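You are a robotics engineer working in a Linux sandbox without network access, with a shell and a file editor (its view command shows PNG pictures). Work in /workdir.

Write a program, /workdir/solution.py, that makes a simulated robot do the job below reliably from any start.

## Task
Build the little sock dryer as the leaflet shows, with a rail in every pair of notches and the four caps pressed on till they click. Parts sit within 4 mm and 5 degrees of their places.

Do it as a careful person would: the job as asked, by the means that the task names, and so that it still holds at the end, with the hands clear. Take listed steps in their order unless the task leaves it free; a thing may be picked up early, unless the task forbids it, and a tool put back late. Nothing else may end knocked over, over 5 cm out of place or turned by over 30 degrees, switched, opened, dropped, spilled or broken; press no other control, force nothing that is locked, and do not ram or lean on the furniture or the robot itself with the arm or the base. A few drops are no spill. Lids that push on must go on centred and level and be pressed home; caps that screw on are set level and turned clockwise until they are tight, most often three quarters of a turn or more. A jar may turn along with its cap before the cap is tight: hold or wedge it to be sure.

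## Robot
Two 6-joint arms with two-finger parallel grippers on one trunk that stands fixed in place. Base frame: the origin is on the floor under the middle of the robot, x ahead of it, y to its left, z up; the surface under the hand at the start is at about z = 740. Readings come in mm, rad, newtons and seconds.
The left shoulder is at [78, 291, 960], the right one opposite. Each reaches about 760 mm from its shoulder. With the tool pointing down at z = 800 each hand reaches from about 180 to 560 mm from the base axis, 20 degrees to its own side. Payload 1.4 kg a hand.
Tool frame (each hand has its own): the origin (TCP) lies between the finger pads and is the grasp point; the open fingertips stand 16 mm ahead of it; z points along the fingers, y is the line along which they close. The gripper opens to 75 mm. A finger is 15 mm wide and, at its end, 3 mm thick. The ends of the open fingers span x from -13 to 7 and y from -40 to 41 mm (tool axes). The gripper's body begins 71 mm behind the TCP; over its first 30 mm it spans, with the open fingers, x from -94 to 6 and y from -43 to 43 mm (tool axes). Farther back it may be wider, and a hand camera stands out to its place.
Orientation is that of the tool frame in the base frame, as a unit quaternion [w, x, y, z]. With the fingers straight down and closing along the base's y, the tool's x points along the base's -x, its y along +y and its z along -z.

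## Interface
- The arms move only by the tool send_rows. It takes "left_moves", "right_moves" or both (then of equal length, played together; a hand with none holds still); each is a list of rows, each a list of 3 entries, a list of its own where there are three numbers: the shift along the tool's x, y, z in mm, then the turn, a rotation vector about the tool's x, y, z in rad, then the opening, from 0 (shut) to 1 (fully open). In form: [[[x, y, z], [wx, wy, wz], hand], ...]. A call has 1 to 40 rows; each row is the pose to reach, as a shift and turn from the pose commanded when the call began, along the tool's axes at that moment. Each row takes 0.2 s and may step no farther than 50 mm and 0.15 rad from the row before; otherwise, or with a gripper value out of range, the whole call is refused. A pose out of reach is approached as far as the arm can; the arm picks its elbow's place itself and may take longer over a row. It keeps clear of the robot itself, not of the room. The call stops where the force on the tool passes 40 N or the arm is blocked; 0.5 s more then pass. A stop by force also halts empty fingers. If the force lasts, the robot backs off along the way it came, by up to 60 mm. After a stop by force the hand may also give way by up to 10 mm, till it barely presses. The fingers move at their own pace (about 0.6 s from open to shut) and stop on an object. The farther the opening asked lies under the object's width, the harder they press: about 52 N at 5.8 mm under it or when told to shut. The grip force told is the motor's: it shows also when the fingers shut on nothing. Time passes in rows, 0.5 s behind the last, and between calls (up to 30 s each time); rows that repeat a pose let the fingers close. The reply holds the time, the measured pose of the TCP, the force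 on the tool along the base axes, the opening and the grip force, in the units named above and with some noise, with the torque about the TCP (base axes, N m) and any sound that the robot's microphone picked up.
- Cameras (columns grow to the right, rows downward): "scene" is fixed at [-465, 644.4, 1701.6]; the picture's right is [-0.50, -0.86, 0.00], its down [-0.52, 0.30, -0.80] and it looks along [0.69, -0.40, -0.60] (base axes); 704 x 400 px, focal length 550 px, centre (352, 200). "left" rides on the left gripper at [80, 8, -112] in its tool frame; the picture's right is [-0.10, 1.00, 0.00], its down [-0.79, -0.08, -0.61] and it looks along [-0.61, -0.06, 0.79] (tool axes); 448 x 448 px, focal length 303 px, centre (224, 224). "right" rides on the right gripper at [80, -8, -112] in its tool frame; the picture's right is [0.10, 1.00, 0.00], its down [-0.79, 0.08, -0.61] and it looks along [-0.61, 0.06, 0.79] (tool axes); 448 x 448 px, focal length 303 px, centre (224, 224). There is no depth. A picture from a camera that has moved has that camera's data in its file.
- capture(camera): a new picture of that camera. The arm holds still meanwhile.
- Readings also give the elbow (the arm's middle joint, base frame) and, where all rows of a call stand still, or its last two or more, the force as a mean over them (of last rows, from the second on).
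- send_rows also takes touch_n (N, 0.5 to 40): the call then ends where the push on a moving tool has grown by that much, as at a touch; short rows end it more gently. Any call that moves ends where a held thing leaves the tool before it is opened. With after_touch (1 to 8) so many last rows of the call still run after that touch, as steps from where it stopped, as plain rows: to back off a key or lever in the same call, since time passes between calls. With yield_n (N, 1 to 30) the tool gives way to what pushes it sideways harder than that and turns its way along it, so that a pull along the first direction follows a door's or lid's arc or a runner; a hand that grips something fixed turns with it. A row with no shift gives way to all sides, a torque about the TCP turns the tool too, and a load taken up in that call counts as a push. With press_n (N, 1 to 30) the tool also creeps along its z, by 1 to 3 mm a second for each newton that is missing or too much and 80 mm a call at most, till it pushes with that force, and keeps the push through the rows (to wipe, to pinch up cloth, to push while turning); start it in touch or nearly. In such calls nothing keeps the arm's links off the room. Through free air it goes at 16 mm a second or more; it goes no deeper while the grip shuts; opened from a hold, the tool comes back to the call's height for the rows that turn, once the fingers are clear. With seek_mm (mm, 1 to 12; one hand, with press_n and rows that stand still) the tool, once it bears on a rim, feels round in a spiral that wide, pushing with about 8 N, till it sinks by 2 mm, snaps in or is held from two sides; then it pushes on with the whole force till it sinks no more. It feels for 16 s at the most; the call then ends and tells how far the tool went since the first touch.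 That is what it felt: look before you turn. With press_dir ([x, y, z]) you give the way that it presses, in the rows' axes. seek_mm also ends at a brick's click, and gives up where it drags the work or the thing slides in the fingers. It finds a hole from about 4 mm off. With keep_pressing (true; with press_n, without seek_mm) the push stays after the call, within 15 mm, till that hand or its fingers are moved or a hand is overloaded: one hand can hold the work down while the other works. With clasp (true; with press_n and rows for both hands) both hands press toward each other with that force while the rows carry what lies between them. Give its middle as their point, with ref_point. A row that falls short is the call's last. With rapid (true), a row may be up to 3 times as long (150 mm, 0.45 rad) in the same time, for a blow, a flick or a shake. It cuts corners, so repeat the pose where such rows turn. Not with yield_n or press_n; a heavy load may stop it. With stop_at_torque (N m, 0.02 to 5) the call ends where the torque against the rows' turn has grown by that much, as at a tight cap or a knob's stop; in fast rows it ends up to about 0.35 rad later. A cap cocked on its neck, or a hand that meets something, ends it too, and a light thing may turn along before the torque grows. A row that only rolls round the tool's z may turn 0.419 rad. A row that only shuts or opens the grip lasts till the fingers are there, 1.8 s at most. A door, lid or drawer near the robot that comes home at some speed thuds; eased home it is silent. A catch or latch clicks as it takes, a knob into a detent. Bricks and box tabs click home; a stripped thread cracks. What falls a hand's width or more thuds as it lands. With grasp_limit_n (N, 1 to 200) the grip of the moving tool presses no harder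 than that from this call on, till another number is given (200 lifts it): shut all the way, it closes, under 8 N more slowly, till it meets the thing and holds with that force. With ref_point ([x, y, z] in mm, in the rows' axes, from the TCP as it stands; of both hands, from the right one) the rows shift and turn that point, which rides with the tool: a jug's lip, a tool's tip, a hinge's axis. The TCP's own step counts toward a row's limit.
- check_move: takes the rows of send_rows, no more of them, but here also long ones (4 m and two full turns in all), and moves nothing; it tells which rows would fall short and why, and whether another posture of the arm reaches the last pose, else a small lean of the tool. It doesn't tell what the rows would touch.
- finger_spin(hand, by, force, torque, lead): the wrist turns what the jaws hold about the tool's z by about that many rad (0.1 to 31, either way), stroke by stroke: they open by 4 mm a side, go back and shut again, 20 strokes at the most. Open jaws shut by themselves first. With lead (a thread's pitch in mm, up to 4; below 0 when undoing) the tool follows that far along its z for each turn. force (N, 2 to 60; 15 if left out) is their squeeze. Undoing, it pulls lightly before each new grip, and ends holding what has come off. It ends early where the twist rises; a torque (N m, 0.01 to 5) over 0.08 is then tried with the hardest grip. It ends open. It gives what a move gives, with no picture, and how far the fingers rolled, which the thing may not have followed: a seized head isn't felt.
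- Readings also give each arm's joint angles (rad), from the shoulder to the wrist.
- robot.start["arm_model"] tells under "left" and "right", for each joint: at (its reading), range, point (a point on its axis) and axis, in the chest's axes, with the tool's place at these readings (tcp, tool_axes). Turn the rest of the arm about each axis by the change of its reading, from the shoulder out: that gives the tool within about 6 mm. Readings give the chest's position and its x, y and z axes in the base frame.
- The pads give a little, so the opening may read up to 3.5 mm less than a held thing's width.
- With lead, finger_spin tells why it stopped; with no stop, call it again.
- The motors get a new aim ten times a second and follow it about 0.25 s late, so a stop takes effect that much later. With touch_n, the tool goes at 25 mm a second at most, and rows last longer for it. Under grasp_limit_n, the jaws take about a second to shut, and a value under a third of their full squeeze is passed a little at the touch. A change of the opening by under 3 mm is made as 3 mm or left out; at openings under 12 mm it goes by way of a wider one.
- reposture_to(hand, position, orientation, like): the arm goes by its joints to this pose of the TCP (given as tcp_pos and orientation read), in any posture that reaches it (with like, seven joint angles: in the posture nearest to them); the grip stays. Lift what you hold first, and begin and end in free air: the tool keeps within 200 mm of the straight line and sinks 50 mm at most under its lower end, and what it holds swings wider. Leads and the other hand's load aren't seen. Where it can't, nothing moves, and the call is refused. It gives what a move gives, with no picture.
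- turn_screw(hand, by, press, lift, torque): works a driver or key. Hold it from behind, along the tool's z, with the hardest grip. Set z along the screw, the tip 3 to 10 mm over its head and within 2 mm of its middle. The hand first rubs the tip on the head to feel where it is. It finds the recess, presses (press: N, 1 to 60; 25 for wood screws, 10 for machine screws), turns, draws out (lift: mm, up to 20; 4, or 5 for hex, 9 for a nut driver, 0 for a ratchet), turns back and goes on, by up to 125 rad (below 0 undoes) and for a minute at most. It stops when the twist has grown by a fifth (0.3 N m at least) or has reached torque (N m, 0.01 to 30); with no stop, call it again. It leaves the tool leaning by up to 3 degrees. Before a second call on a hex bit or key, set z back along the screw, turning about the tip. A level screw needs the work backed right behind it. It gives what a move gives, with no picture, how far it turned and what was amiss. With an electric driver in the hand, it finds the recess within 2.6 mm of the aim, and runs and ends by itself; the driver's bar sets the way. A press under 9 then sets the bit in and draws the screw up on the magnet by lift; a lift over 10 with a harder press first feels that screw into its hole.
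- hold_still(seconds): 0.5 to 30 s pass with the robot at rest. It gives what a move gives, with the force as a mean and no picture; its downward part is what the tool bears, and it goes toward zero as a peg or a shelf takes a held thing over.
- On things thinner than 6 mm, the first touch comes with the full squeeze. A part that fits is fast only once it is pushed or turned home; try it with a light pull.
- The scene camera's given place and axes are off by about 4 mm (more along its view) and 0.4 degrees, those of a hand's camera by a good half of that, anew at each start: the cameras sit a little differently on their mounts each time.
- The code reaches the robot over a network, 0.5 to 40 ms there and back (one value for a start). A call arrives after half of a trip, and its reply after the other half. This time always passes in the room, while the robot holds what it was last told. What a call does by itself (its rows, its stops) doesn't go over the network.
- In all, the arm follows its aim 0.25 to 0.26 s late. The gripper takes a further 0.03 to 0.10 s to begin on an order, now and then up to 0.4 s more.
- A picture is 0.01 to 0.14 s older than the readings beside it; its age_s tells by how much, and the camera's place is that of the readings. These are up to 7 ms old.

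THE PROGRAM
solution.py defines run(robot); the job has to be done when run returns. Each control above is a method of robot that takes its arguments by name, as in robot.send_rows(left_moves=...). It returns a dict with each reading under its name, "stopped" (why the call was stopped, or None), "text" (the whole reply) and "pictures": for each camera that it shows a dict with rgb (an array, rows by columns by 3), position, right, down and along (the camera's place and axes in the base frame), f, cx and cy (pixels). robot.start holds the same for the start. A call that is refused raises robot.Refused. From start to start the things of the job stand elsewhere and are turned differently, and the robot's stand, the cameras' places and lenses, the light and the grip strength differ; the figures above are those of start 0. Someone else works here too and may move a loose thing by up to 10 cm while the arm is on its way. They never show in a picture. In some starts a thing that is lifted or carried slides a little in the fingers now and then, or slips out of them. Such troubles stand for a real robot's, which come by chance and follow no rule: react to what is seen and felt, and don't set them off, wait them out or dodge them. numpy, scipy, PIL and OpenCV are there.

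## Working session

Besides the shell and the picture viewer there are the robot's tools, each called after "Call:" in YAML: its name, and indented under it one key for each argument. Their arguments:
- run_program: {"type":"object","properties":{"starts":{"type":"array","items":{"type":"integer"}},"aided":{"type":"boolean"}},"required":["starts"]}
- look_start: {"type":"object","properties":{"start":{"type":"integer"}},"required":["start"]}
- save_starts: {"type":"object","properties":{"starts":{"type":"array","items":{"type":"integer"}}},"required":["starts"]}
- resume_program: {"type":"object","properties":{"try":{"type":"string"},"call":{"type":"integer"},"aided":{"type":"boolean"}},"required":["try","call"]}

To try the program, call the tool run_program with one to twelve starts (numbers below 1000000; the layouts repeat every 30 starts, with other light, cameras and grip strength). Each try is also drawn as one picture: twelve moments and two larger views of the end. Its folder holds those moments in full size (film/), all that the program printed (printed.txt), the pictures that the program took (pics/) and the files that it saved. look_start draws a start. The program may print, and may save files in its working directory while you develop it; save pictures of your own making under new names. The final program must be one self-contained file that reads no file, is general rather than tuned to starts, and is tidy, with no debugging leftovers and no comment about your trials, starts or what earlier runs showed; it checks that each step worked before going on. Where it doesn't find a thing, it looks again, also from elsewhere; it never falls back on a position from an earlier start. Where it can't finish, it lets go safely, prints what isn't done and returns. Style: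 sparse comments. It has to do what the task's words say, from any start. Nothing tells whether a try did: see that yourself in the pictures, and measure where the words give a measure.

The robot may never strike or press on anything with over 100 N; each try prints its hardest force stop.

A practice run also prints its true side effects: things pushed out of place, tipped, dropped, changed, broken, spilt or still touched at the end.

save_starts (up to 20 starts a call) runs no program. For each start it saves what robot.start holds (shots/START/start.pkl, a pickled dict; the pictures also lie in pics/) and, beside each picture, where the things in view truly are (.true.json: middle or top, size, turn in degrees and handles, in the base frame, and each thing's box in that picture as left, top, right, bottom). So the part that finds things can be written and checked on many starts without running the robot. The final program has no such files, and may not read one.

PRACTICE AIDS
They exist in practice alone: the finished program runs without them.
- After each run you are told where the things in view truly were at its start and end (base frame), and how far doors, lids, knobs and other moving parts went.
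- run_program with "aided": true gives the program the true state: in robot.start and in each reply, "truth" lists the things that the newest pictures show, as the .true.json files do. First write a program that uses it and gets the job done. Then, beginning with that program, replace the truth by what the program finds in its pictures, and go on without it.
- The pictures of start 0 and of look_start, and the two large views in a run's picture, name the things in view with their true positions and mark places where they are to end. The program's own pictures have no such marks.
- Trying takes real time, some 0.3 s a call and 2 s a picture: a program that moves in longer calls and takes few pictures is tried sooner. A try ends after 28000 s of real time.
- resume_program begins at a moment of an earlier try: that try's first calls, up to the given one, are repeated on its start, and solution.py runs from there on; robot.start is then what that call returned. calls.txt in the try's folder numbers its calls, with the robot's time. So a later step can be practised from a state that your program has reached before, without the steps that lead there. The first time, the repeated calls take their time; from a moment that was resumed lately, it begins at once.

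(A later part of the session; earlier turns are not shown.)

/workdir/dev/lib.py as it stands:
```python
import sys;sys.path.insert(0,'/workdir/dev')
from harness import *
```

View /workdir/v/m.png

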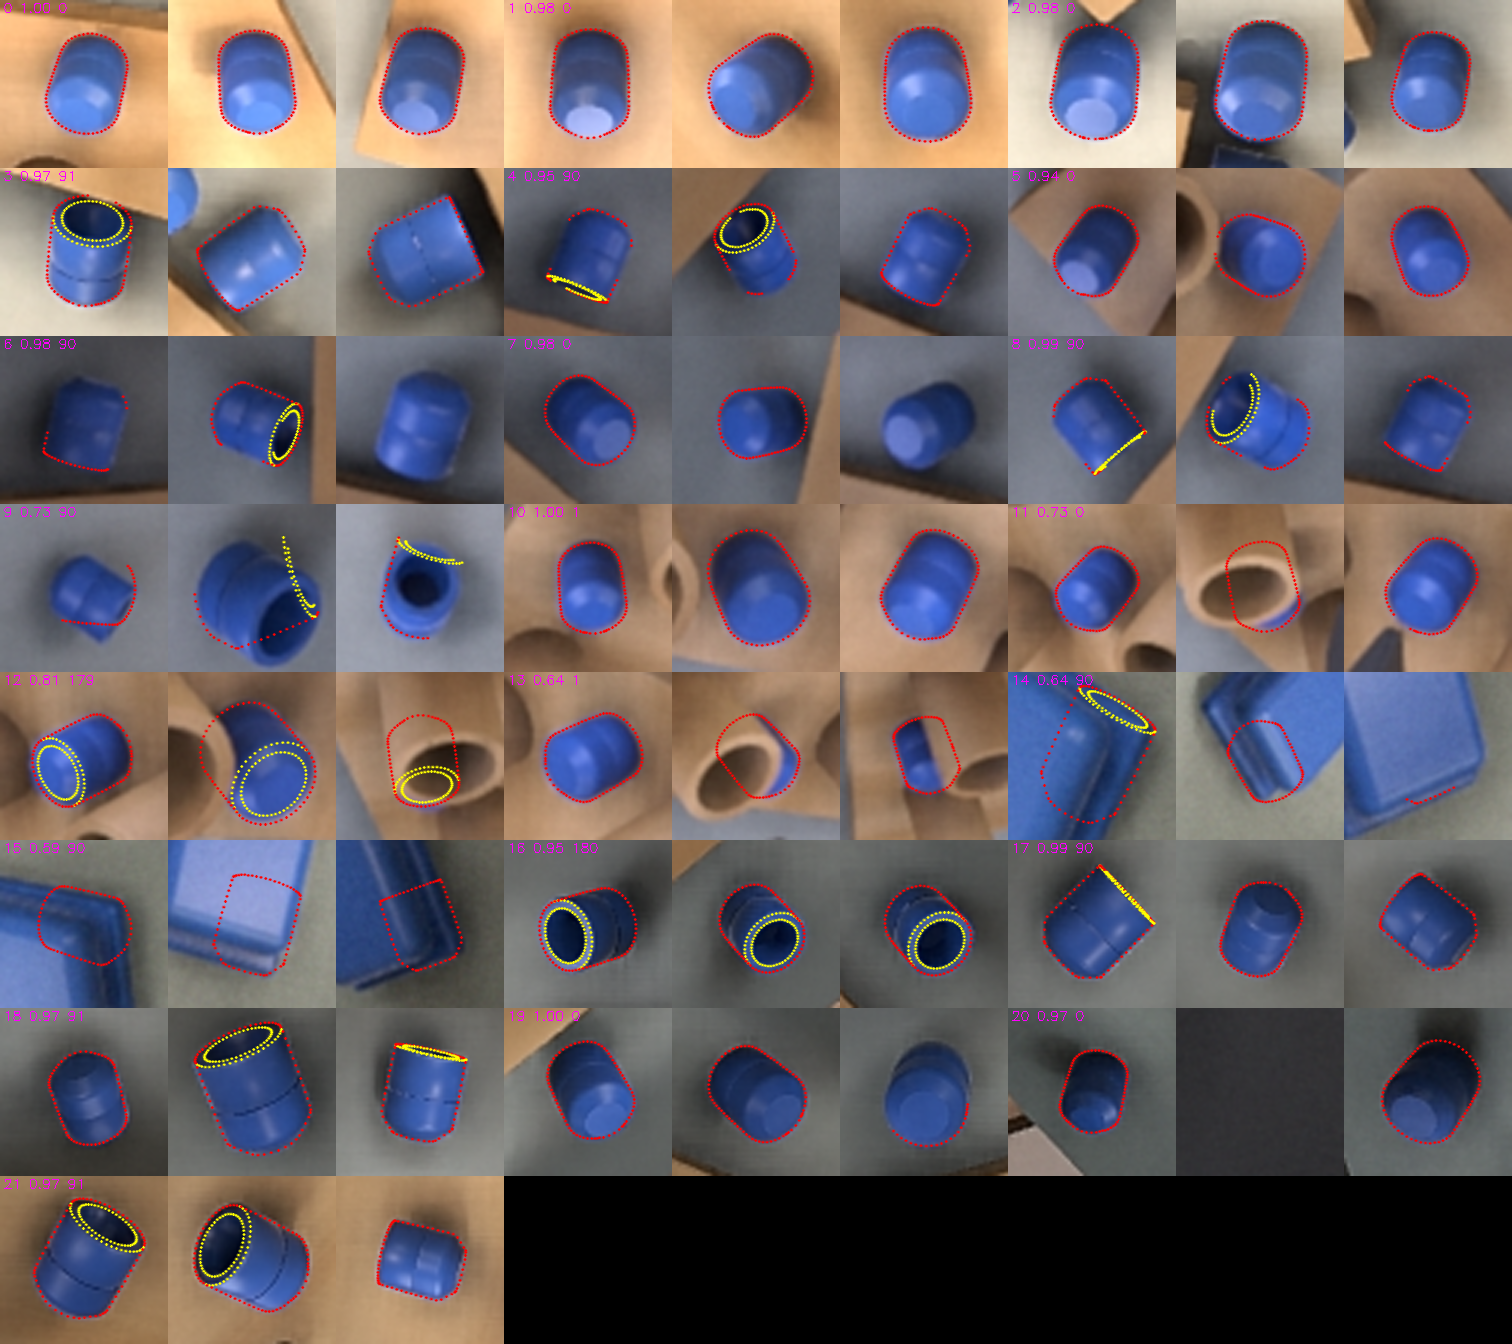

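```bash
cd /workdir && wc -l src/*.py dev/*.py && cat solution.py
```

```text
   146 src/a_kin.py
   219 src/b_space.py
   197 src/c_shapes.py
   214 src/d_view.py
   267 src/e_arm.py
   209 src/f_world.py
   312 src/g_plan.py
   133 src/h_find.py
   322 src/i_work.py
   162 src/j_search.py
   128 src/k_build.py
    19 dev/bk.py
     8 dev/c1.py
    29 dev/c2.py
    19 dev/c3.py
    11 dev/c4.py
    21 dev/c5.py
    50 dev/c6.py
    34 dev/c7.py
    18 dev/c8.py
    19 dev/c9.py
    47 dev/cal0.py
    19 dev/cap1.py
    33 dev/cap2.py
    15 dev/cap3.py
    20 dev/cap4.py
     6 dev/cap5.py
    14 dev/crops.py
    10 dev/f1.py
    36 dev/f2.py
    22 dev/f3.py
    22 dev/fake.py
    31 dev/gen_cal.py
    85 dev/geo0.py
    88 dev/harness.py
    10 dev/k1.py
    13 dev/k2.py
    94 dev/kin0.py
    19 dev/lay.py
     2 dev/lib.py
    16 dev/lint.py
    40 dev/models0.py
    22 dev/mont.py
     7 dev/ov.py
     2 dev/p1.py
    22 dev/p2.py
     8 dev/p3.py
    13 dev/plot.py
    10 dev/replay.py
    14 dev/resnap.py
    18 dev/s1.py
     6 dev/s2.py
    19 dev/seed.py
     7 dev/sub.py
    22 dev/t1.py
    11 dev/top.py
    13 dev/v1.py
    13 dev/v1c.py
    10 dev/v2.py
    10 dev/zm.py
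  3406 total
exec(open('/workdir/dev/lib.py').read())
def run(robot):
    robot,n=begin(robot)
    try:
        B=Builder(robot);B.build();checkpoint(B,'END')
    except Exception: traceback.print_exc(file=G.out);traceback.print_exc()
```

```bash
cd /workdir && cat src/a_kin.py src/b_space.py src/c_shapes.py
```

```text
"""Builds the little sock dryer with two soft arms and their hand cameras. Units: mm, rad, N."""
import copy
from contextlib import contextmanager

import cv2
import numpy as np
from scipy.linalg import block_diag
from scipy.spatial.transform import Rotation

PI = np.pi
DEG = PI / 180
RNG = np.random.default_rng(1)
TABLE = 740.0


# ---------------------------------------------------------------- poses (4 x 4, stackable)

def shift(x=0.0, y=0.0, z=0.0):
    x, y, z = np.broadcast_arrays(x, y, z)
    m = np.zeros(x.shape + (4, 4)) + np.eye(4)
    m[..., 0, 3], m[..., 1, 3], m[..., 2, 3] = x, y, z
    return m


def shift_by(v):
    return shift(*np.moveaxis(np.asarray(v, float), -1, 0))


def rot(axis, angle):
    c, s = np.cos(angle), np.sin(angle)
    i, j = (axis + 1) % 3, (axis + 2) % 3
    m = np.zeros(np.shape(angle) + (4, 4)) + np.eye(4)
    m[..., i, i], m[..., i, j], m[..., j, i], m[..., j, j] = c, -s, s, c
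    return m


def inv(m):
    out = np.zeros(m.shape) + np.eye(4)
    out[..., :3, :3] = np.swapaxes(m[..., :3, :3], -1, -2)
    out[..., :3, 3] = -(out[..., :3, :3] @ m[..., :3, 3:])[..., 0]
    return out


def apply(m, points):
    points = np.asarray(points, float)
    if points.ndim == 1:
        return m[..., :3, :3] @ points + m[..., :3, 3]
    return points @ np.swapaxes(m[..., :3, :3], -1, -2) + m[..., None, :3, 3]


def twist(d):
    d = np.asarray(d, float)
    m = shift_by(d[..., :3])
    m[..., :3, :3] = Rotation.from_rotvec(d[..., 3:].reshape(-1, 3)).as_matrix().reshape(d.shape[:-1] + (3, 3))
    return m


def untwist(m):
    turn = Rotation.from_matrix(m[..., :3, :3].reshape(-1, 3, 3)).as_rotvec().reshape(m.shape[:-2] + (3,))
    return np.concatenate([m[..., :3, 3], turn], -1)


def between(start, end, count):
    step = untwist(inv(start) @ end)
    return start @ twist(np.linspace(0 * step, step, count + 1))


def adjoint(m):
    r = m[:3, :3]
    return np.block([[r, np.cross(m[:3, 3], r.T).T], [np.zeros((3, 3)), r]])


def norm(v):
    return np.linalg.norm(v, axis=-1)


def unit(v):
    return v / np.maximum(norm(v), 1e-9)[..., None]


def heading(m):
    return np.arctan2(m[..., 1, 0], m[..., 0, 0])


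def wrap(angle, period=2 * PI):
    return (angle + period / 2) % period - period / 2


# ---------------------------------------------------------------- arm kinematics

HANDS = ("left", "right")
OTHER = {"left": "right", "right": "left"}
SIDE = {"left": 1, "right": -1}
ROOT = {hand: np.array([60.0, 300.0 * SIDE[hand], 960.0]) for hand in HANDS}
LINKS = [shift(), shift(20), shift(z=264), shift(245, 0, 60), shift(z=-74), shift()]
AXES = [2, 1, 1, 1, 0, 2]
DOWN = rot(1, PI)
FLANGE = DOWN @ shift(44, 0, 166.3)
LOWEST = np.array([-2.5, -1.536, -1.536, -3.107, -1.536, -2.059])
HIGHEST = np.array([2.5, 2.059, 1.484, -0.035, 1.536, 2.059])
PARKED = {hand: np.array([0.45 * SIDE[hand], -0.45, 0.1, -0.3, 0, 0]) for hand in HANDS}


def frames(hand, q):
    """The six link frames and the tool frame."""
    frame, out = shift(*ROOT[hand]), []
    for j in range(6):
        frame = frame @ LINKS[j] @ rot(AXES[j], q[..., j])
        out.append(frame)
    return np.stack(out + [frame @ FLANGE], -3)


def fk(hand, q):
    return frames(hand, q)[..., 6, :, :]


def ik(hand, tool, margin=0.0):
    """Joint angles for tool poses; NaN where out of reach."""
    wrist = tool @ inv(FLANGE)
    w = wrist[..., :3, 3] - ROOT[hand]
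    yaw = np.arctan2(w[..., 1], w[..., 0])
    r = rot(2, -yaw) @ wrist
    pitch = wrap(np.arctan2(r[..., 0, 2], r[..., 2, 2]) + PI / 4) - PI / 4
    x = np.hypot(w[..., 0], w[..., 1]) - 20 + 74 * np.sin(pitch)
    z = w[..., 2] + 74 * np.cos(pitch)
    upper, fore = 264, np.hypot(245, 60)
    cos = (x * x + z * z - upper ** 2 - fore ** 2) / (2 * upper * fore)
    bend = np.arccos(np.clip(cos, -1, 1))
    shoulder = np.arctan2(x, z) - np.arctan2(fore * np.sin(bend), upper + fore * np.cos(bend))
    elbow = bend - np.arctan2(245, 60)
    q = np.stack([yaw, shoulder, elbow, pitch - shoulder - elbow,
                  np.arcsin(np.clip(-r[..., 1, 2], -1, 1)), np.arctan2(r[..., 1, 0], r[..., 1, 1])], -1)
    good = (np.abs(cos) < 1) & (bend > 4 * margin) & ((q > LOWEST + margin) & (q < HIGHEST - margin)).all(-1)
    return np.where(good[..., None], q, np.nan)


def jacobian(hand, q, point=None):
    f = frames(hand, q)
    axes = np.stack([f[..., j, :3, AXES[j]] for j in range(6)], -2)
    point = f[..., 6, :3, 3] if point is None else point
    lever = np.asarray(point)[..., None, :] - f[..., :6, :3, 3]
    return np.swapaxes(np.concatenate([np.cross(axes, lever), axes], -1), -1, -2)


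def reachable(q):
    return ~np.isnan(q).any(-1)
# ---------------------------------------------------------------- collisions and paths

def beads(start, end, radius, count):
    return np.c_[np.linspace(start, end, count), np.full(count, radius)]


class Cluster:
    """Balls (x, y, z, radius) that ride on one of the arm's frames."""

    def __init__(self, frame, *balls):
        self.frame = frame
        self.balls = np.vstack(balls).astype(float)
        self.points = np.c_[self.balls[:, :3], np.ones(len(self.balls))].T
        self.centre = (self.balls[:, :3].min(0) + self.balls[:, :3].max(0)) / 2
        self.radius = (norm(self.balls[:, :3] - self.centre) + self.balls[:, 3]).max()


# x, z and radius of the balls that fill one finger
FINGER = np.array([(4, 14, 2), (0, 14, 2), (-4, 14, 2), (4, 9, 2.3), (-2, 9, 2.3), (-8, 9, 2.3), (4, 3, 2.8), (-4, 3, 2.8),
                   (-12, 3, 2.8), (3, -5, 3.7), (-7, -5, 3.7), (-18, -5, 3.7), (2, -15, 5), (-11, -15, 5), (-24, -15, 5),
                   (0, -27, 7), (-17, -27, 7), (-35, -27, 7), (-2, -42, 9), (-21, -42, 9), (-40, -41, 9), (-56, -45, 8),
                   (-4, -59, 12), (-28, -59, 12), (-50, -59, 12), (-70, -58, 11), (-86, -61, 9)])


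def arm_clusters(hand):
    side = SIDE[hand]
    fingers = [Cluster(6, np.c_[FINGER[:, 0], s * FINGER[:, 2], FINGER[:, 1:]]) for s in (-1, 1)]
    body = Cluster(6, *[beads((-80, y, -84), (-8, y, -84), 19, 4) for y in (-29, 0, 29)])
    camera = Cluster(6, beads((-10, 0, -125), (70, 7 * side, -119), 7, 6), [84, 8 * side, -117, 19])
    wrist = Cluster(6, beads((-44, 0, -115), (-44, 0, -170), 31, 3))
    motors = Cluster(3, [0, 0, 0, 44], beads((45, 0, -30), (62, 0, -74), 38, 2))
    fore = Cluster(2, beads((60, 0, 55), (215, 0, 60), 36, 5), [0, 0, 0, 50])
    upper = Cluster(1, beads((0, 0, 50), (0, 0, 220), 42, 5))
    return fingers + [body, camera, wrist, motors, fore, upper]


def block(x0, x1, y0, y1, z0, z1, rounding=0.0):
    """A rounded box as (pose, half sizes of its core, rounding, whether it is round about its z)."""
    low, high = np.array([x0, y0, z0], float), np.array([x1, y1, z1], float)
    return shift_by((low + high) / 2), np.maximum((high - low) / 2 - rounding, 0), rounding, False


def stud(x, y, radius, z0, z1, rounding=0.5):
    return block(x - radius, x + radius, y - radius, y + radius, z0, z1, rounding)[:3] + (True,)


def moved(pose, blocks):
    return [(pose @ b[0],) + b[1:] for b in blocks]


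def padded(blocks, margin):
    return [(pose, half, rounding + margin, turned) for pose, half, rounding, turned in blocks]


def arm_blocks(hand, q, gap):
    f = frames(hand, q)
    camera = 8 * SIDE[hand]
    out = moved(f[1], [block(-42, 42, -42, 42, -42, 306, 42)]) + moved(f[2], [block(-45, 285, -40, 40, -20, 100, 36)])
    out += moved(f[3], [block(-35, 95, -40, 40, -110, 38, 33)])
    out += moved(f[6], [block(-75, -13, -31, 31, -200, -90, 30), block(-96, 8, -45, 45, -102, -66, 5),
                        block(-10, 103, camera - 19, camera + 19, -136, -98, 18)])
    for x0, z0, z1, thick in ((-13, 0, 16, 5), (-28, -15, 0, 9), (-55, -38, -15, 16), (-94, -66, -38, 24)):
        out += moved(f[6], [block(x0, 7, y, y + thick, z0, z1, 2) for y in (gap / 2, -gap / 2 - thick)])
    return out


ROBOT_BLOCKS = [block(-110, 175, -470, 470, 700, 884, 5), block(-110, -20, -45, 45, 800, 1800, 45)]
ROBOT_BLOCKS += [block(10, 110, y - 50, y + 50, 800, 1010, 50) for y in (-300, 300)]


class Space:
    """Clearance of one arm, and of what it holds, from a set of rounded boxes."""

    def __init__(self, hand, blocks, gap=75.0, load=None, horizon=40.0):
        self.hand, self.gap, self.load, self.horizon = hand, gap, load, horizon
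        self.clusters, self.ends = arm_clusters(hand), []
        poses, self.half, self.rounding, self.round = map(np.array, zip(*ROBOT_BLOCKS, *blocks))
        self.local, self.centres = inv(poses), poses[:, :3, 3]
        self.extent = (np.abs(poses[:, :3, :3]) @ self.half[..., None])[..., 0] + self.rounding[:, None]

    def distance(self, cluster, poses, first=0):
        if len(poses) > 500:
            return np.concatenate([self.distance(cluster, half, first) for half in np.array_split(poses, 2)])
        out = np.full(len(poses), self.horizon)
        if not len(poses):
            return out
        centres, reach = apply(poses, cluster.centre), cluster.radius + self.horizon
        apart = np.maximum(centres.min(0) - self.centres, self.centres - centres.max(0)) - self.extent
        near = first + np.flatnonzero(norm(np.maximum(apart[first:], 0)) < reach)
        beyond = np.maximum(np.abs(centres - self.centres[near, None]) - self.extent[near, None], 0)
        b, n = np.nonzero(np.einsum("bnk,bnk->bn", beyond, beyond) < reach ** 2)
        b = near[b]
        x, y, z = np.moveaxis(np.abs(self.local[b, :3] @ poses[n] @ cluster.points), 1, 0)
        half, turned = self.half[b].T[..., None], self.round[b, None]
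        x, y, z = np.where(turned, np.hypot(x, y), x) - half[0], np.where(turned, 0, y) - half[1], z - half[2]
        d = np.sqrt(np.maximum(x, 0) ** 2 + np.maximum(y, 0) ** 2 + np.maximum(z, 0) ** 2)
        d += np.minimum(np.maximum(np.maximum(x, y), z), 0) - cluster.balls[:, 3]
        np.minimum.at(out, n, d.min(1) - self.rounding[b])
        return out

    def finger_distance(self, tools, gap, first=0):
        return np.minimum(*[self.distance(c, tools @ shift(y=s * gap / 2), first) for c, s in zip(self.clusters, (-1, 1))])

    def clearances(self, q, gap=None):
        """Per configuration: the fingers', the rest of the arm's, and the load's clearance."""
        f = frames(self.hand, np.atleast_2d(q))
        fingers = self.finger_distance(f[:, 6], self.gap if gap is None else gap)
        rest = np.min([self.distance(c, f[:, c.frame], len(ROBOT_BLOCKS) * (c.frame < 3)) for c in self.clusters[2:]], 0)
        load = np.full(len(f), self.horizon)
        if self.load is not None:
            load = self.distance(self.load, f[:, 6])
            points = apply(f[:, 6], self.load.balls[::3, :3])
            for c in self.clusters[-3:]:
                apart = norm(points[:, :, None] - apply(f[:, c.frame], c.balls[:, :3])[:, None]) - c.balls[:, 3]
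                load = np.minimum(load, apart.min((1, 2)) - 10)
        return np.stack([fingers, rest, load], -1)

    def clearance(self, q):
        return self.clearances(q).min(-1)

    @staticmethod
    def stride(a, b):
        return np.abs(b - a) @ np.array([550, 550, 480, 330, 280, 170.0])

    def clear(self, line, need):
        """Which postures keep the clearance needed, which shrinks toward the two ends of the path."""
        ramps = [least + 0.12 * self.stride(end, line) for end, least in self.ends]
        return self.clearance(line) >= np.minimum(np.min(ramps, 0), need)

    def free(self, a, b, need):
        return self.clear(np.linspace(a, b, int(self.stride(a, b) / 22) + 2), need).all()

    def paced(self, path):
        """Rows along a path: short where it is narrow and at the end."""
        along = np.r_[0, np.cumsum([self.stride(a, b) + 1e-6 for a, b in zip(path, path[1:])])]
        def at(s):
            return np.stack([np.interp(s, along, joint) for joint in np.transpose(path)], -1)
        fine = np.linspace(0, along[-1], int(along[-1] / 10) + 2)
        pace = np.clip(2 * self.clearance(at(fine)) - 10, 12, 70)
        pace[-1] = 6
        pace = (pace + 0.4 * np.abs(fine - fine[:, None])).min(1)
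        rows = [0.0]
        while rows[-1] < along[-1]:
            rows.append(rows[-1] + np.interp(rows[-1], fine, pace))
        return at(rows[1:])

    def escape(self, q, need):
        """A short way from q to where the clearance is at least need, without getting closer to anything."""
        have = np.minimum(self.clearances(q)[0], need)
        if have.min() >= need:
            return [q]
        tool = fk(self.hand, q)
        ways = unit(np.vstack([[0, 0, 1], -tool[:3, 2], [0, 0, 1] - tool[:3, 2], RNG.normal(size=(30, 3)) + [0, 0, 0.7]]))
        steps = np.arange(1, 21) * 7.0
        best, best_score = [q], have.min() - 20
        for way in ways:
            line = ik(self.hand, shift_by(steps[:, None] * way) @ tool, 0.02)
            line = line[:np.argmin(np.r_[reachable(line), False])]
            if len(line):
                d = self.clearances(line)
                count = np.argmin(np.r_[(d >= np.minimum(have - 0.7, 8)).all(1), False])
                score = np.minimum(d[:count].min(1), need) - steps[:count] / 50
                if count and score.max() > best_score:
                    best, best_score = [q] + list(line[:score.argmax() + 1]), score.max()
            if best_score > need - 1.5:
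                break
        return best

    def path(self, start, goal, need=22.0):
        """Joint waypoints from start to goal, or None."""
        self.ends = [(q, self.clearance(q)[0] - 1) for q in (start, goal)]
        if self.free(start, goal, need):
            return [start, goal]
        out, back = self.escape(start, need), self.escape(goal, need)[::-1]
        self.ends = [(q, self.clearance(q)[0] - 1) for q in (out[-1], back[0])]
        for wanted in (need, 14):
            if middle := self.connect(out[-1], back[0], wanted):
                return out + middle[1:-1] + back
        return None

    def connect(self, start, goal, need):
        if self.free(start, goal, need):
            return [start, goal]
        trees = [([start], [-1]), ([goal], [-1])]
        for turn in range(500):
            centre = start + RNG.random() * (goal - start) + np.array([0, -0.35, -0.15, 0, 0, 0])
            aim = np.clip(centre + RNG.normal(size=6) * min(0.2 + turn / 150, 0.8), LOWEST + 0.08, HIGHEST - 0.08)
            for k in (turn % 2, 1 - turn % 2):
                nodes, parents = trees[k]
                near = int(np.argmin(self.stride(np.array(nodes), aim)))
                line = np.linspace(nodes[near], aim, int(self.stride(nodes[near], aim) / 22) + 2)
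                count = np.argmin(np.r_[self.clear(line, need), False])
                if count < min(3, len(line)):
                    break
                aim = line[count - 1]
                nodes.append(aim)
                parents.append(near)
                if k != turn % 2 and count == len(line):
                    return self.shorten(self.branch(*trees[0])[::-1] + self.branch(*trees[1])[1:], need)
        return None

    @staticmethod
    def branch(nodes, parents):
        out, k = [], len(nodes) - 1
        while k >= 0:
            out.append(nodes[k])
            k = parents[k]
        return out

    def shorten(self, path, need):
        for _ in range(25):
            if len(path) < 3:
                break
            i, j = np.sort(RNG.choice(len(path) - 1, 2, replace=False))
            a, b = (path[k] + RNG.choice([end, RNG.random()]) * (path[k + 1] - path[k]) for k, end in ((i, 0), (j, 1)))
            if self.free(a, b, need):
                path = path[:i + 1] + [a, b] + path[j + 1:]
                path = [p for k, p in enumerate(path) if k == 0 or np.abs(p - path[k - 1]).max() > 1e-6]
        return path
# ---------------------------------------------------------------- shapes of the things

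BLUE, WHITE, WOOD, DARK, BRIGHT = range(5)
ALONG_X = (2, 0, 1)


class Solid:
    """A convex body lofted through rings of equally many points."""

    def __init__(self, rings, colour):
        v = np.array(rings, float)
        w = np.roll(v, -1, 1)
        middle = v.mean((0, 1))
        sides = unit(np.cross(w[1:] - v[:-1], v[1:] - w[:-1]))
        sides *= np.sign(((v[:-1] - middle) * sides).sum(-1, keepdims=True))
        ends = [unit(np.cross(v[i] - v[i].mean(0), w[i] - v[i].mean(0)).sum(0)) for i in (0, -1)]
        ends = [np.tile(e * np.sign((v[i, 0] - middle) @ e), (1, v.shape[1], 1)) for e, i in zip(ends, (0, -1))]
        faces = np.concatenate([ends[0], sides, ends[1]])
        pairs = ((v, v[:-1]), (w, v[1:]), (faces[:-1], sides), (faces[1:], np.roll(sides, 1, 1)))
        self.edges = np.stack([np.concatenate(pair).reshape(-1, 3) for pair in pairs])
        self.colour = colour
        self.corners = v.reshape(-1, 3)
        self.normals = np.vstack([ends[0][0, :1], sides.reshape(-1, 3), ends[1][0, :1]])
        self.offsets = (self.normals @ self.corners.T).max(1)


def ring(radius, z, centre=(0, 0), count=24):
    t = np.arange(count) * 2 * PI / count
    radius = radius * 2 / (1 + np.cos(PI / count))
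    return np.c_[centre[0] + radius * np.cos(t), centre[1] + radius * np.sin(t), np.full(count, z)]


def lathe(profile, colour, centre=(0, 0), axes=(0, 1, 2), count=24):
    return Solid([ring(r, z, centre, count)[:, axes] for r, z in profile], colour)


def box(x0, x1, y0, y1, z0, z1, colour):
    return Solid([[(x0, y0, z), (x1, y0, z), (x1, y1, z), (x0, y1, z)] for z in (z0, z1)], colour)


def pillow(x, y, half_x, half_y, z0, z1, r, colour):
    def layer(q, z):
        return [(x + sx * (half_x - r) + q * np.cos(t), y + sy * (half_y - r) + q * np.sin(t), z)
                for k, (sx, sy) in enumerate(((1, 1), (-1, 1), (-1, -1), (1, -1))) for t in PI / 2 * (k + np.arange(4) / 3)]
    steps = np.arange(4) * PI / 6.5
    return Solid([layer(r * np.cos(t), z0 + r - r * np.sin(t)) for t in steps[::-1]]
                 + [layer(r * np.cos(t), z1 - r + r * np.sin(t)) for t in steps], colour)


class Shape:
    """Solids to see and to hide things, with points along their edges; blocks and balls to collide."""

    def __init__(self, solids, rims=(), blocks=(), balls=None, spacing=3.0):
        self.solids, self.blocks, self.balls = solids, list(blocks), balls
        self.corners = np.vstack([s.corners for s in solids])
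        self.starts = np.cumsum([0] + [len(s.corners) for s in solids[:-1]])
        self.middle = (self.corners.min(0) + self.corners.max(0)) / 2
        self.size = norm(self.corners - self.middle).max()
        if not spacing:
            return
        edges = [s.edges for s in solids]
        for radius, z, centre, up in rims:
            v = ring(radius, z, centre)
            edges.append(np.stack([v, np.roll(v, -1, 0), 0 * v + (0, 0, up), 0 * v + (0, 0, up)]))
        owner = np.concatenate([np.full(e.shape[1], k) for k, e in enumerate(edges)])
        a, b, normal_a, normal_b = np.concatenate(edges, 1)
        counts = np.ceil(norm(b - a) / spacing - 1e-6).astype(int)
        edge = np.repeat(np.arange(len(a)), counts)
        points = a[edge] + np.concatenate([(np.arange(n) + 0.5) / max(n, 1) for n in counts])[:, None] * (b - a)[edge]
        keep = np.ones(len(edge), bool)
        for k, s in enumerate(solids):
            keep &= ((points @ s.normals.T - s.offsets).max(1) > 0.05) | (owner[edge] == k) | (owner[edge] >= len(solids))
        edge = edge[keep]
        self.points, self.steps = points[keep], (b - a)[edge] / counts[edge, None]
        self.normal_a, self.normal_b = normal_a[edge], normal_b[edge]
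        self.colour = np.array([s.colour for s in solids] + [BLUE] * len(rims))[owner[edge]]
        self.crease = ((self.normal_a * self.normal_b).sum(1) < 0.5) | (owner[edge] >= len(solids))


FOOT_X, SOCKET_Y = 130.0, 29.0
SOCKET_TOP, SOCKET_FLOOR = 39.9, 8.0
UPRIGHT_LENGTH = 251.0
SHOULDER = {"wide": 115.0, "narrow": 215.0}
ARM_HALF = {"wide": 109.0, "narrow": 74.0}
NOTCHES = {"wide": (-95, -60, 0, 60, 95), "narrow": (-60, 0, 60)}
ARM_HEIGHT, NOTCH_FLOOR = 26.0, 13.2
CAP_HEIGHT, CAP_RADIUS, CAP_DEPTH = 19.0, 8.4, 9.5
BOARD_TOP, BOARD_UPRIGHTS, BOARD_ARMS = 11.0, (-105, -35, 35, 105), {"wide": (152, 195), "narrow": (66, 109)}
TRAY_RAILS, TRAY_RAIL_Z = 30.0 * np.arange(8) - 105, 31.0


def base_shape():
    solids = [lathe([(5.9, -FOOT_X), (5.9, FOOT_X)], WHITE, (0, 9.1), ALONG_X)]
    rims, blocks, balls = [], [block(-FOOT_X, FOOT_X, -6, 6, 2.7, 14.7, 6)], [beads((-110, 0, 9), (110, 0, 9), 6, 12)]
    for x in (-FOOT_X, FOOT_X):
        solids += [pillow(x, 0, 18.95, 99.9, 1.2, 8.2, 2.5, BLUE), pillow(x, 0, 15, 16.6, 5, 24, 3.5, BLUE)]
        blocks += [block(x - 19, x + 19, -100, 100, 0, 20, 2), block(x - 15, x + 15, -17, 17, 0, 24, 2)]
        balls += [beads((x + s, -90, 10), (x + s, 90, 10), 10, 12) for s in (-9, 9)]
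        for s in (-1, 1):
            solids += [pillow(x, s * 70.5, 17.3, 26.6, 5, 19.8, 5.5, BLUE),
                       lathe([(12.35, 7), (12.35, SOCKET_TOP)], BLUE, (x, s * SOCKET_Y))]
            rims.append((9.8, SOCKET_TOP, (x, s * SOCKET_Y), 1))
            blocks.append(stud(x, s * SOCKET_Y, 12.5, 0, 40))
    return Shape(solids, rims, blocks, np.vstack(balls))


def upright_shape():
    low, high, top = SHOULDER["wide"], SHOULDER["narrow"], UPRIGHT_LENGTH
    solids = [lathe([(7, 0), (8, 1), (8, low)], WHITE), lathe([(6.55, low - 1), (6.55, high)], WHITE),
              lathe([(5.05, high - 1), (5.05, top - 1.5), (3.55, top)], WHITE)]
    sections = ((8, 0, low), (6.5, low, high), (5, high, top))
    blocks = [stud(0, 0, r, z0, z1) for r, z0, z1 in sections]
    balls = [beads((0, 0, z0 + r), (0, 0, z1 - r), r, int((z1 - z0) / 9)) for r, z0, z1 in sections]
    return Shape(solids, (), blocks, np.vstack(balls))


def arm_shape(kind):
    half, notches, top = ARM_HALF[kind], list(NOTCHES[kind]), ARM_HEIGHT
    solids, rims = [box(-half, half, -5.9, 5.9, 0, NOTCH_FLOOR, BLUE)], []
    blocks = [block(-half, half, -6, 6, 0, NOTCH_FLOOR, 1)]
    for a, b in zip([None] + notches, notches + [None]):
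        outline = [(-half, top), (-half, NOTCH_FLOOR)] if a is None else [(a + 6.8, top), (a + 4.42, 21.5), (a + 4.42, NOTCH_FLOOR)]
        outline += [(half, NOTCH_FLOOR), (half, top)] if b is None else [(b - 4.42, NOTCH_FLOOR), (b - 4.42, 21.5), (b - 6.8, top)]
        solids.append(Solid([[(x, y, z) for x, z in outline] for y in (-5.9, 5.9)], BLUE))
        blocks.append(block(outline[1][0], outline[-2][0], -6, 6, 0, top, 1))
    balls = [beads((6 - half, 0, z), (half - 6, 0, z), 6, int(half / 5)) for z in (6, 20)]
    for x in (-SOCKET_Y, SOCKET_Y):
        solids.append(lathe([(11.35, 0), (11.35, top)], BLUE, (x, 0)))
        rims.append((6.6 if kind == "wide" else 5.1, top, (x, 0), 1))
        blocks.append(stud(x, 0, 11.5, 0, top))
        balls.append([(x, 0, 13, 12)])
    return Shape(solids, rims, blocks, np.vstack(balls), 2.5)


def rail_shape():
    solids = [lathe([(3.95, -145), (3.95, 145)], WHITE, axes=ALONG_X)]
    solids += [lathe([(4.1, s * 138.6), (6.3, s * 141), (6.3, s * 148.8), (4.1, s * 150.8)], BLUE, axes=ALONG_X) for s in (-1, 1)]
    blocks = [block(-145, 145, -4, 4, -4, 4, 4), block(138, 151, -6.5, 6.5, -6.5, 6.5, 5), block(-151, -138, -6.5, 6.5, -6.5, 6.5, 5)]
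    return Shape(solids, (), blocks, np.vstack([beads((-135, 0, 0), (135, 0, 0), 4, 34), beads((-145, 0, 0), (145, 0, 0), 6.5, 2)]), 4.0)


def cap_shape():
    solid = lathe([(8.1, 0), (CAP_RADIUS, 9), (CAP_RADIUS, 15.7), (5.4, CAP_HEIGHT)], BLUE)
    return Shape([solid], [(6.3, 0, (0, 0), -1)], [stud(0, 0, CAP_RADIUS, 0, CAP_HEIGHT)], beads((0, 0, 8.4), (0, 0, 10.6), 8.4, 2), 1.5)


def border(x0, x1, y0, y1):
    corners = [(x0 + 6, y0 + 6, 10), (x1 - 6, y0 + 6, 10), (x1 - 6, y1 - 6, 10), (x0 + 6, y1 - 6, 10)]
    return np.vstack([beads(a, b, 6, 11)[1:-1] for a, b in zip(corners, corners[1:] + corners[:1])])


def board_shape():
    solids = [box(-160, 160, -30, 220, 2.7, 10.4, WOOD)]
    blocks = [block(-160, 160, -30, 220, -20, BOARD_TOP)]
    for x in BOARD_UPRIGHTS:
        solids.append(lathe([(12.35, 10), (12.35, 47)], WOOD, (x, 0)))
        blocks.append(stud(x, 0, 12.5, 0, 47))
    for y in (66, 109, 152, 195):
        solids.append(lathe([(3.4, 10), (3.4, 18.7)], WOOD, (-135, y), count=12))
        blocks += [stud(x, y, 3.5, 0, 19) for x in (-135, -SOCKET_Y, SOCKET_Y)]
    return Shape(solids, (), blocks, border(-160, 160, -30, 220), 4.0)


def tray_shape():
    blocks = [block(-160, 160, -125, 125, -20, 10.5)] + [block(x - 5, x + 5, -122, 122, 0, 26.5) for x in (-131, 131)]
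    blocks += [block(x - 5, x + 5, y - 10, y + 10, 0, 38, 1) for x in (-131, 131) for y in 30.0 * np.arange(9) - 120]
    return Shape([box(-159.8, 159.8, -124.7, 124.7, 2.7, 10.4, WOOD)], (), blocks, border(-160, 160, -125, 125), 5.0)


def hand_shape(gap):
    """What hides things from a hand's camera: fingers and body, a little enlarged."""
    levels = ((17.5, -7, 7.5, 4.5), (6, -14, 7.5, 6), (-15, -31, 8, 11.5), (-38, -56, 9, 17.5), (-55, -95, 9, 23), (-68, -95, 9, 25))
    solids = [box(-96, 7, -70, 70, -102, -62, DARK)]
    for s in (-1, 1):
        inner = s * (gap / 2 - 0.5)
        rings = [[(x0, inner, z), (x1, inner, z), (x1, inner + s * t, z), (x0, inner + s * t, z)] for z, x0, x1, t in levels]
        solids += [Solid(pair, DARK) for pair in zip(rings, rings[1:])]
    return Shape(solids, spacing=0)


def fingertips_shape():
    levels = ((16, -2.7, 5.7, 2.9), (13.3, -7, 7, 2.3), (4, -15, 7, 3.6))
    rings = np.array([[(x0, 37.5, z), (x1, 37.5, z), (x1, 37.5 + t, z), (x0, 37.5 + t, z)] for z, x0, x1, t in levels])
    return Shape([Solid(rings * (1, s, 1), DARK) for s in (-1, 1)], spacing=1.0)


def block_shape(blocks):
    solids = []
    for m, half, rounding, _ in blocks:
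        x, y, z = half + rounding
        solids.append(Solid([apply(m, [(-x, -y, h), (x, -y, h), (x, y, h), (-x, y, h)]) for h in (-z, z)], DARK))
    return Shape(solids, spacing=0)


SHAPES = {"base": base_shape(), "upright": upright_shape(), "wide": arm_shape("wide"), "narrow": arm_shape("narrow"),
          "rail": rail_shape(), "cap": cap_shape(), "board": board_shape(), "tray": tray_shape(),
          "fingertips": fingertips_shape()}
```

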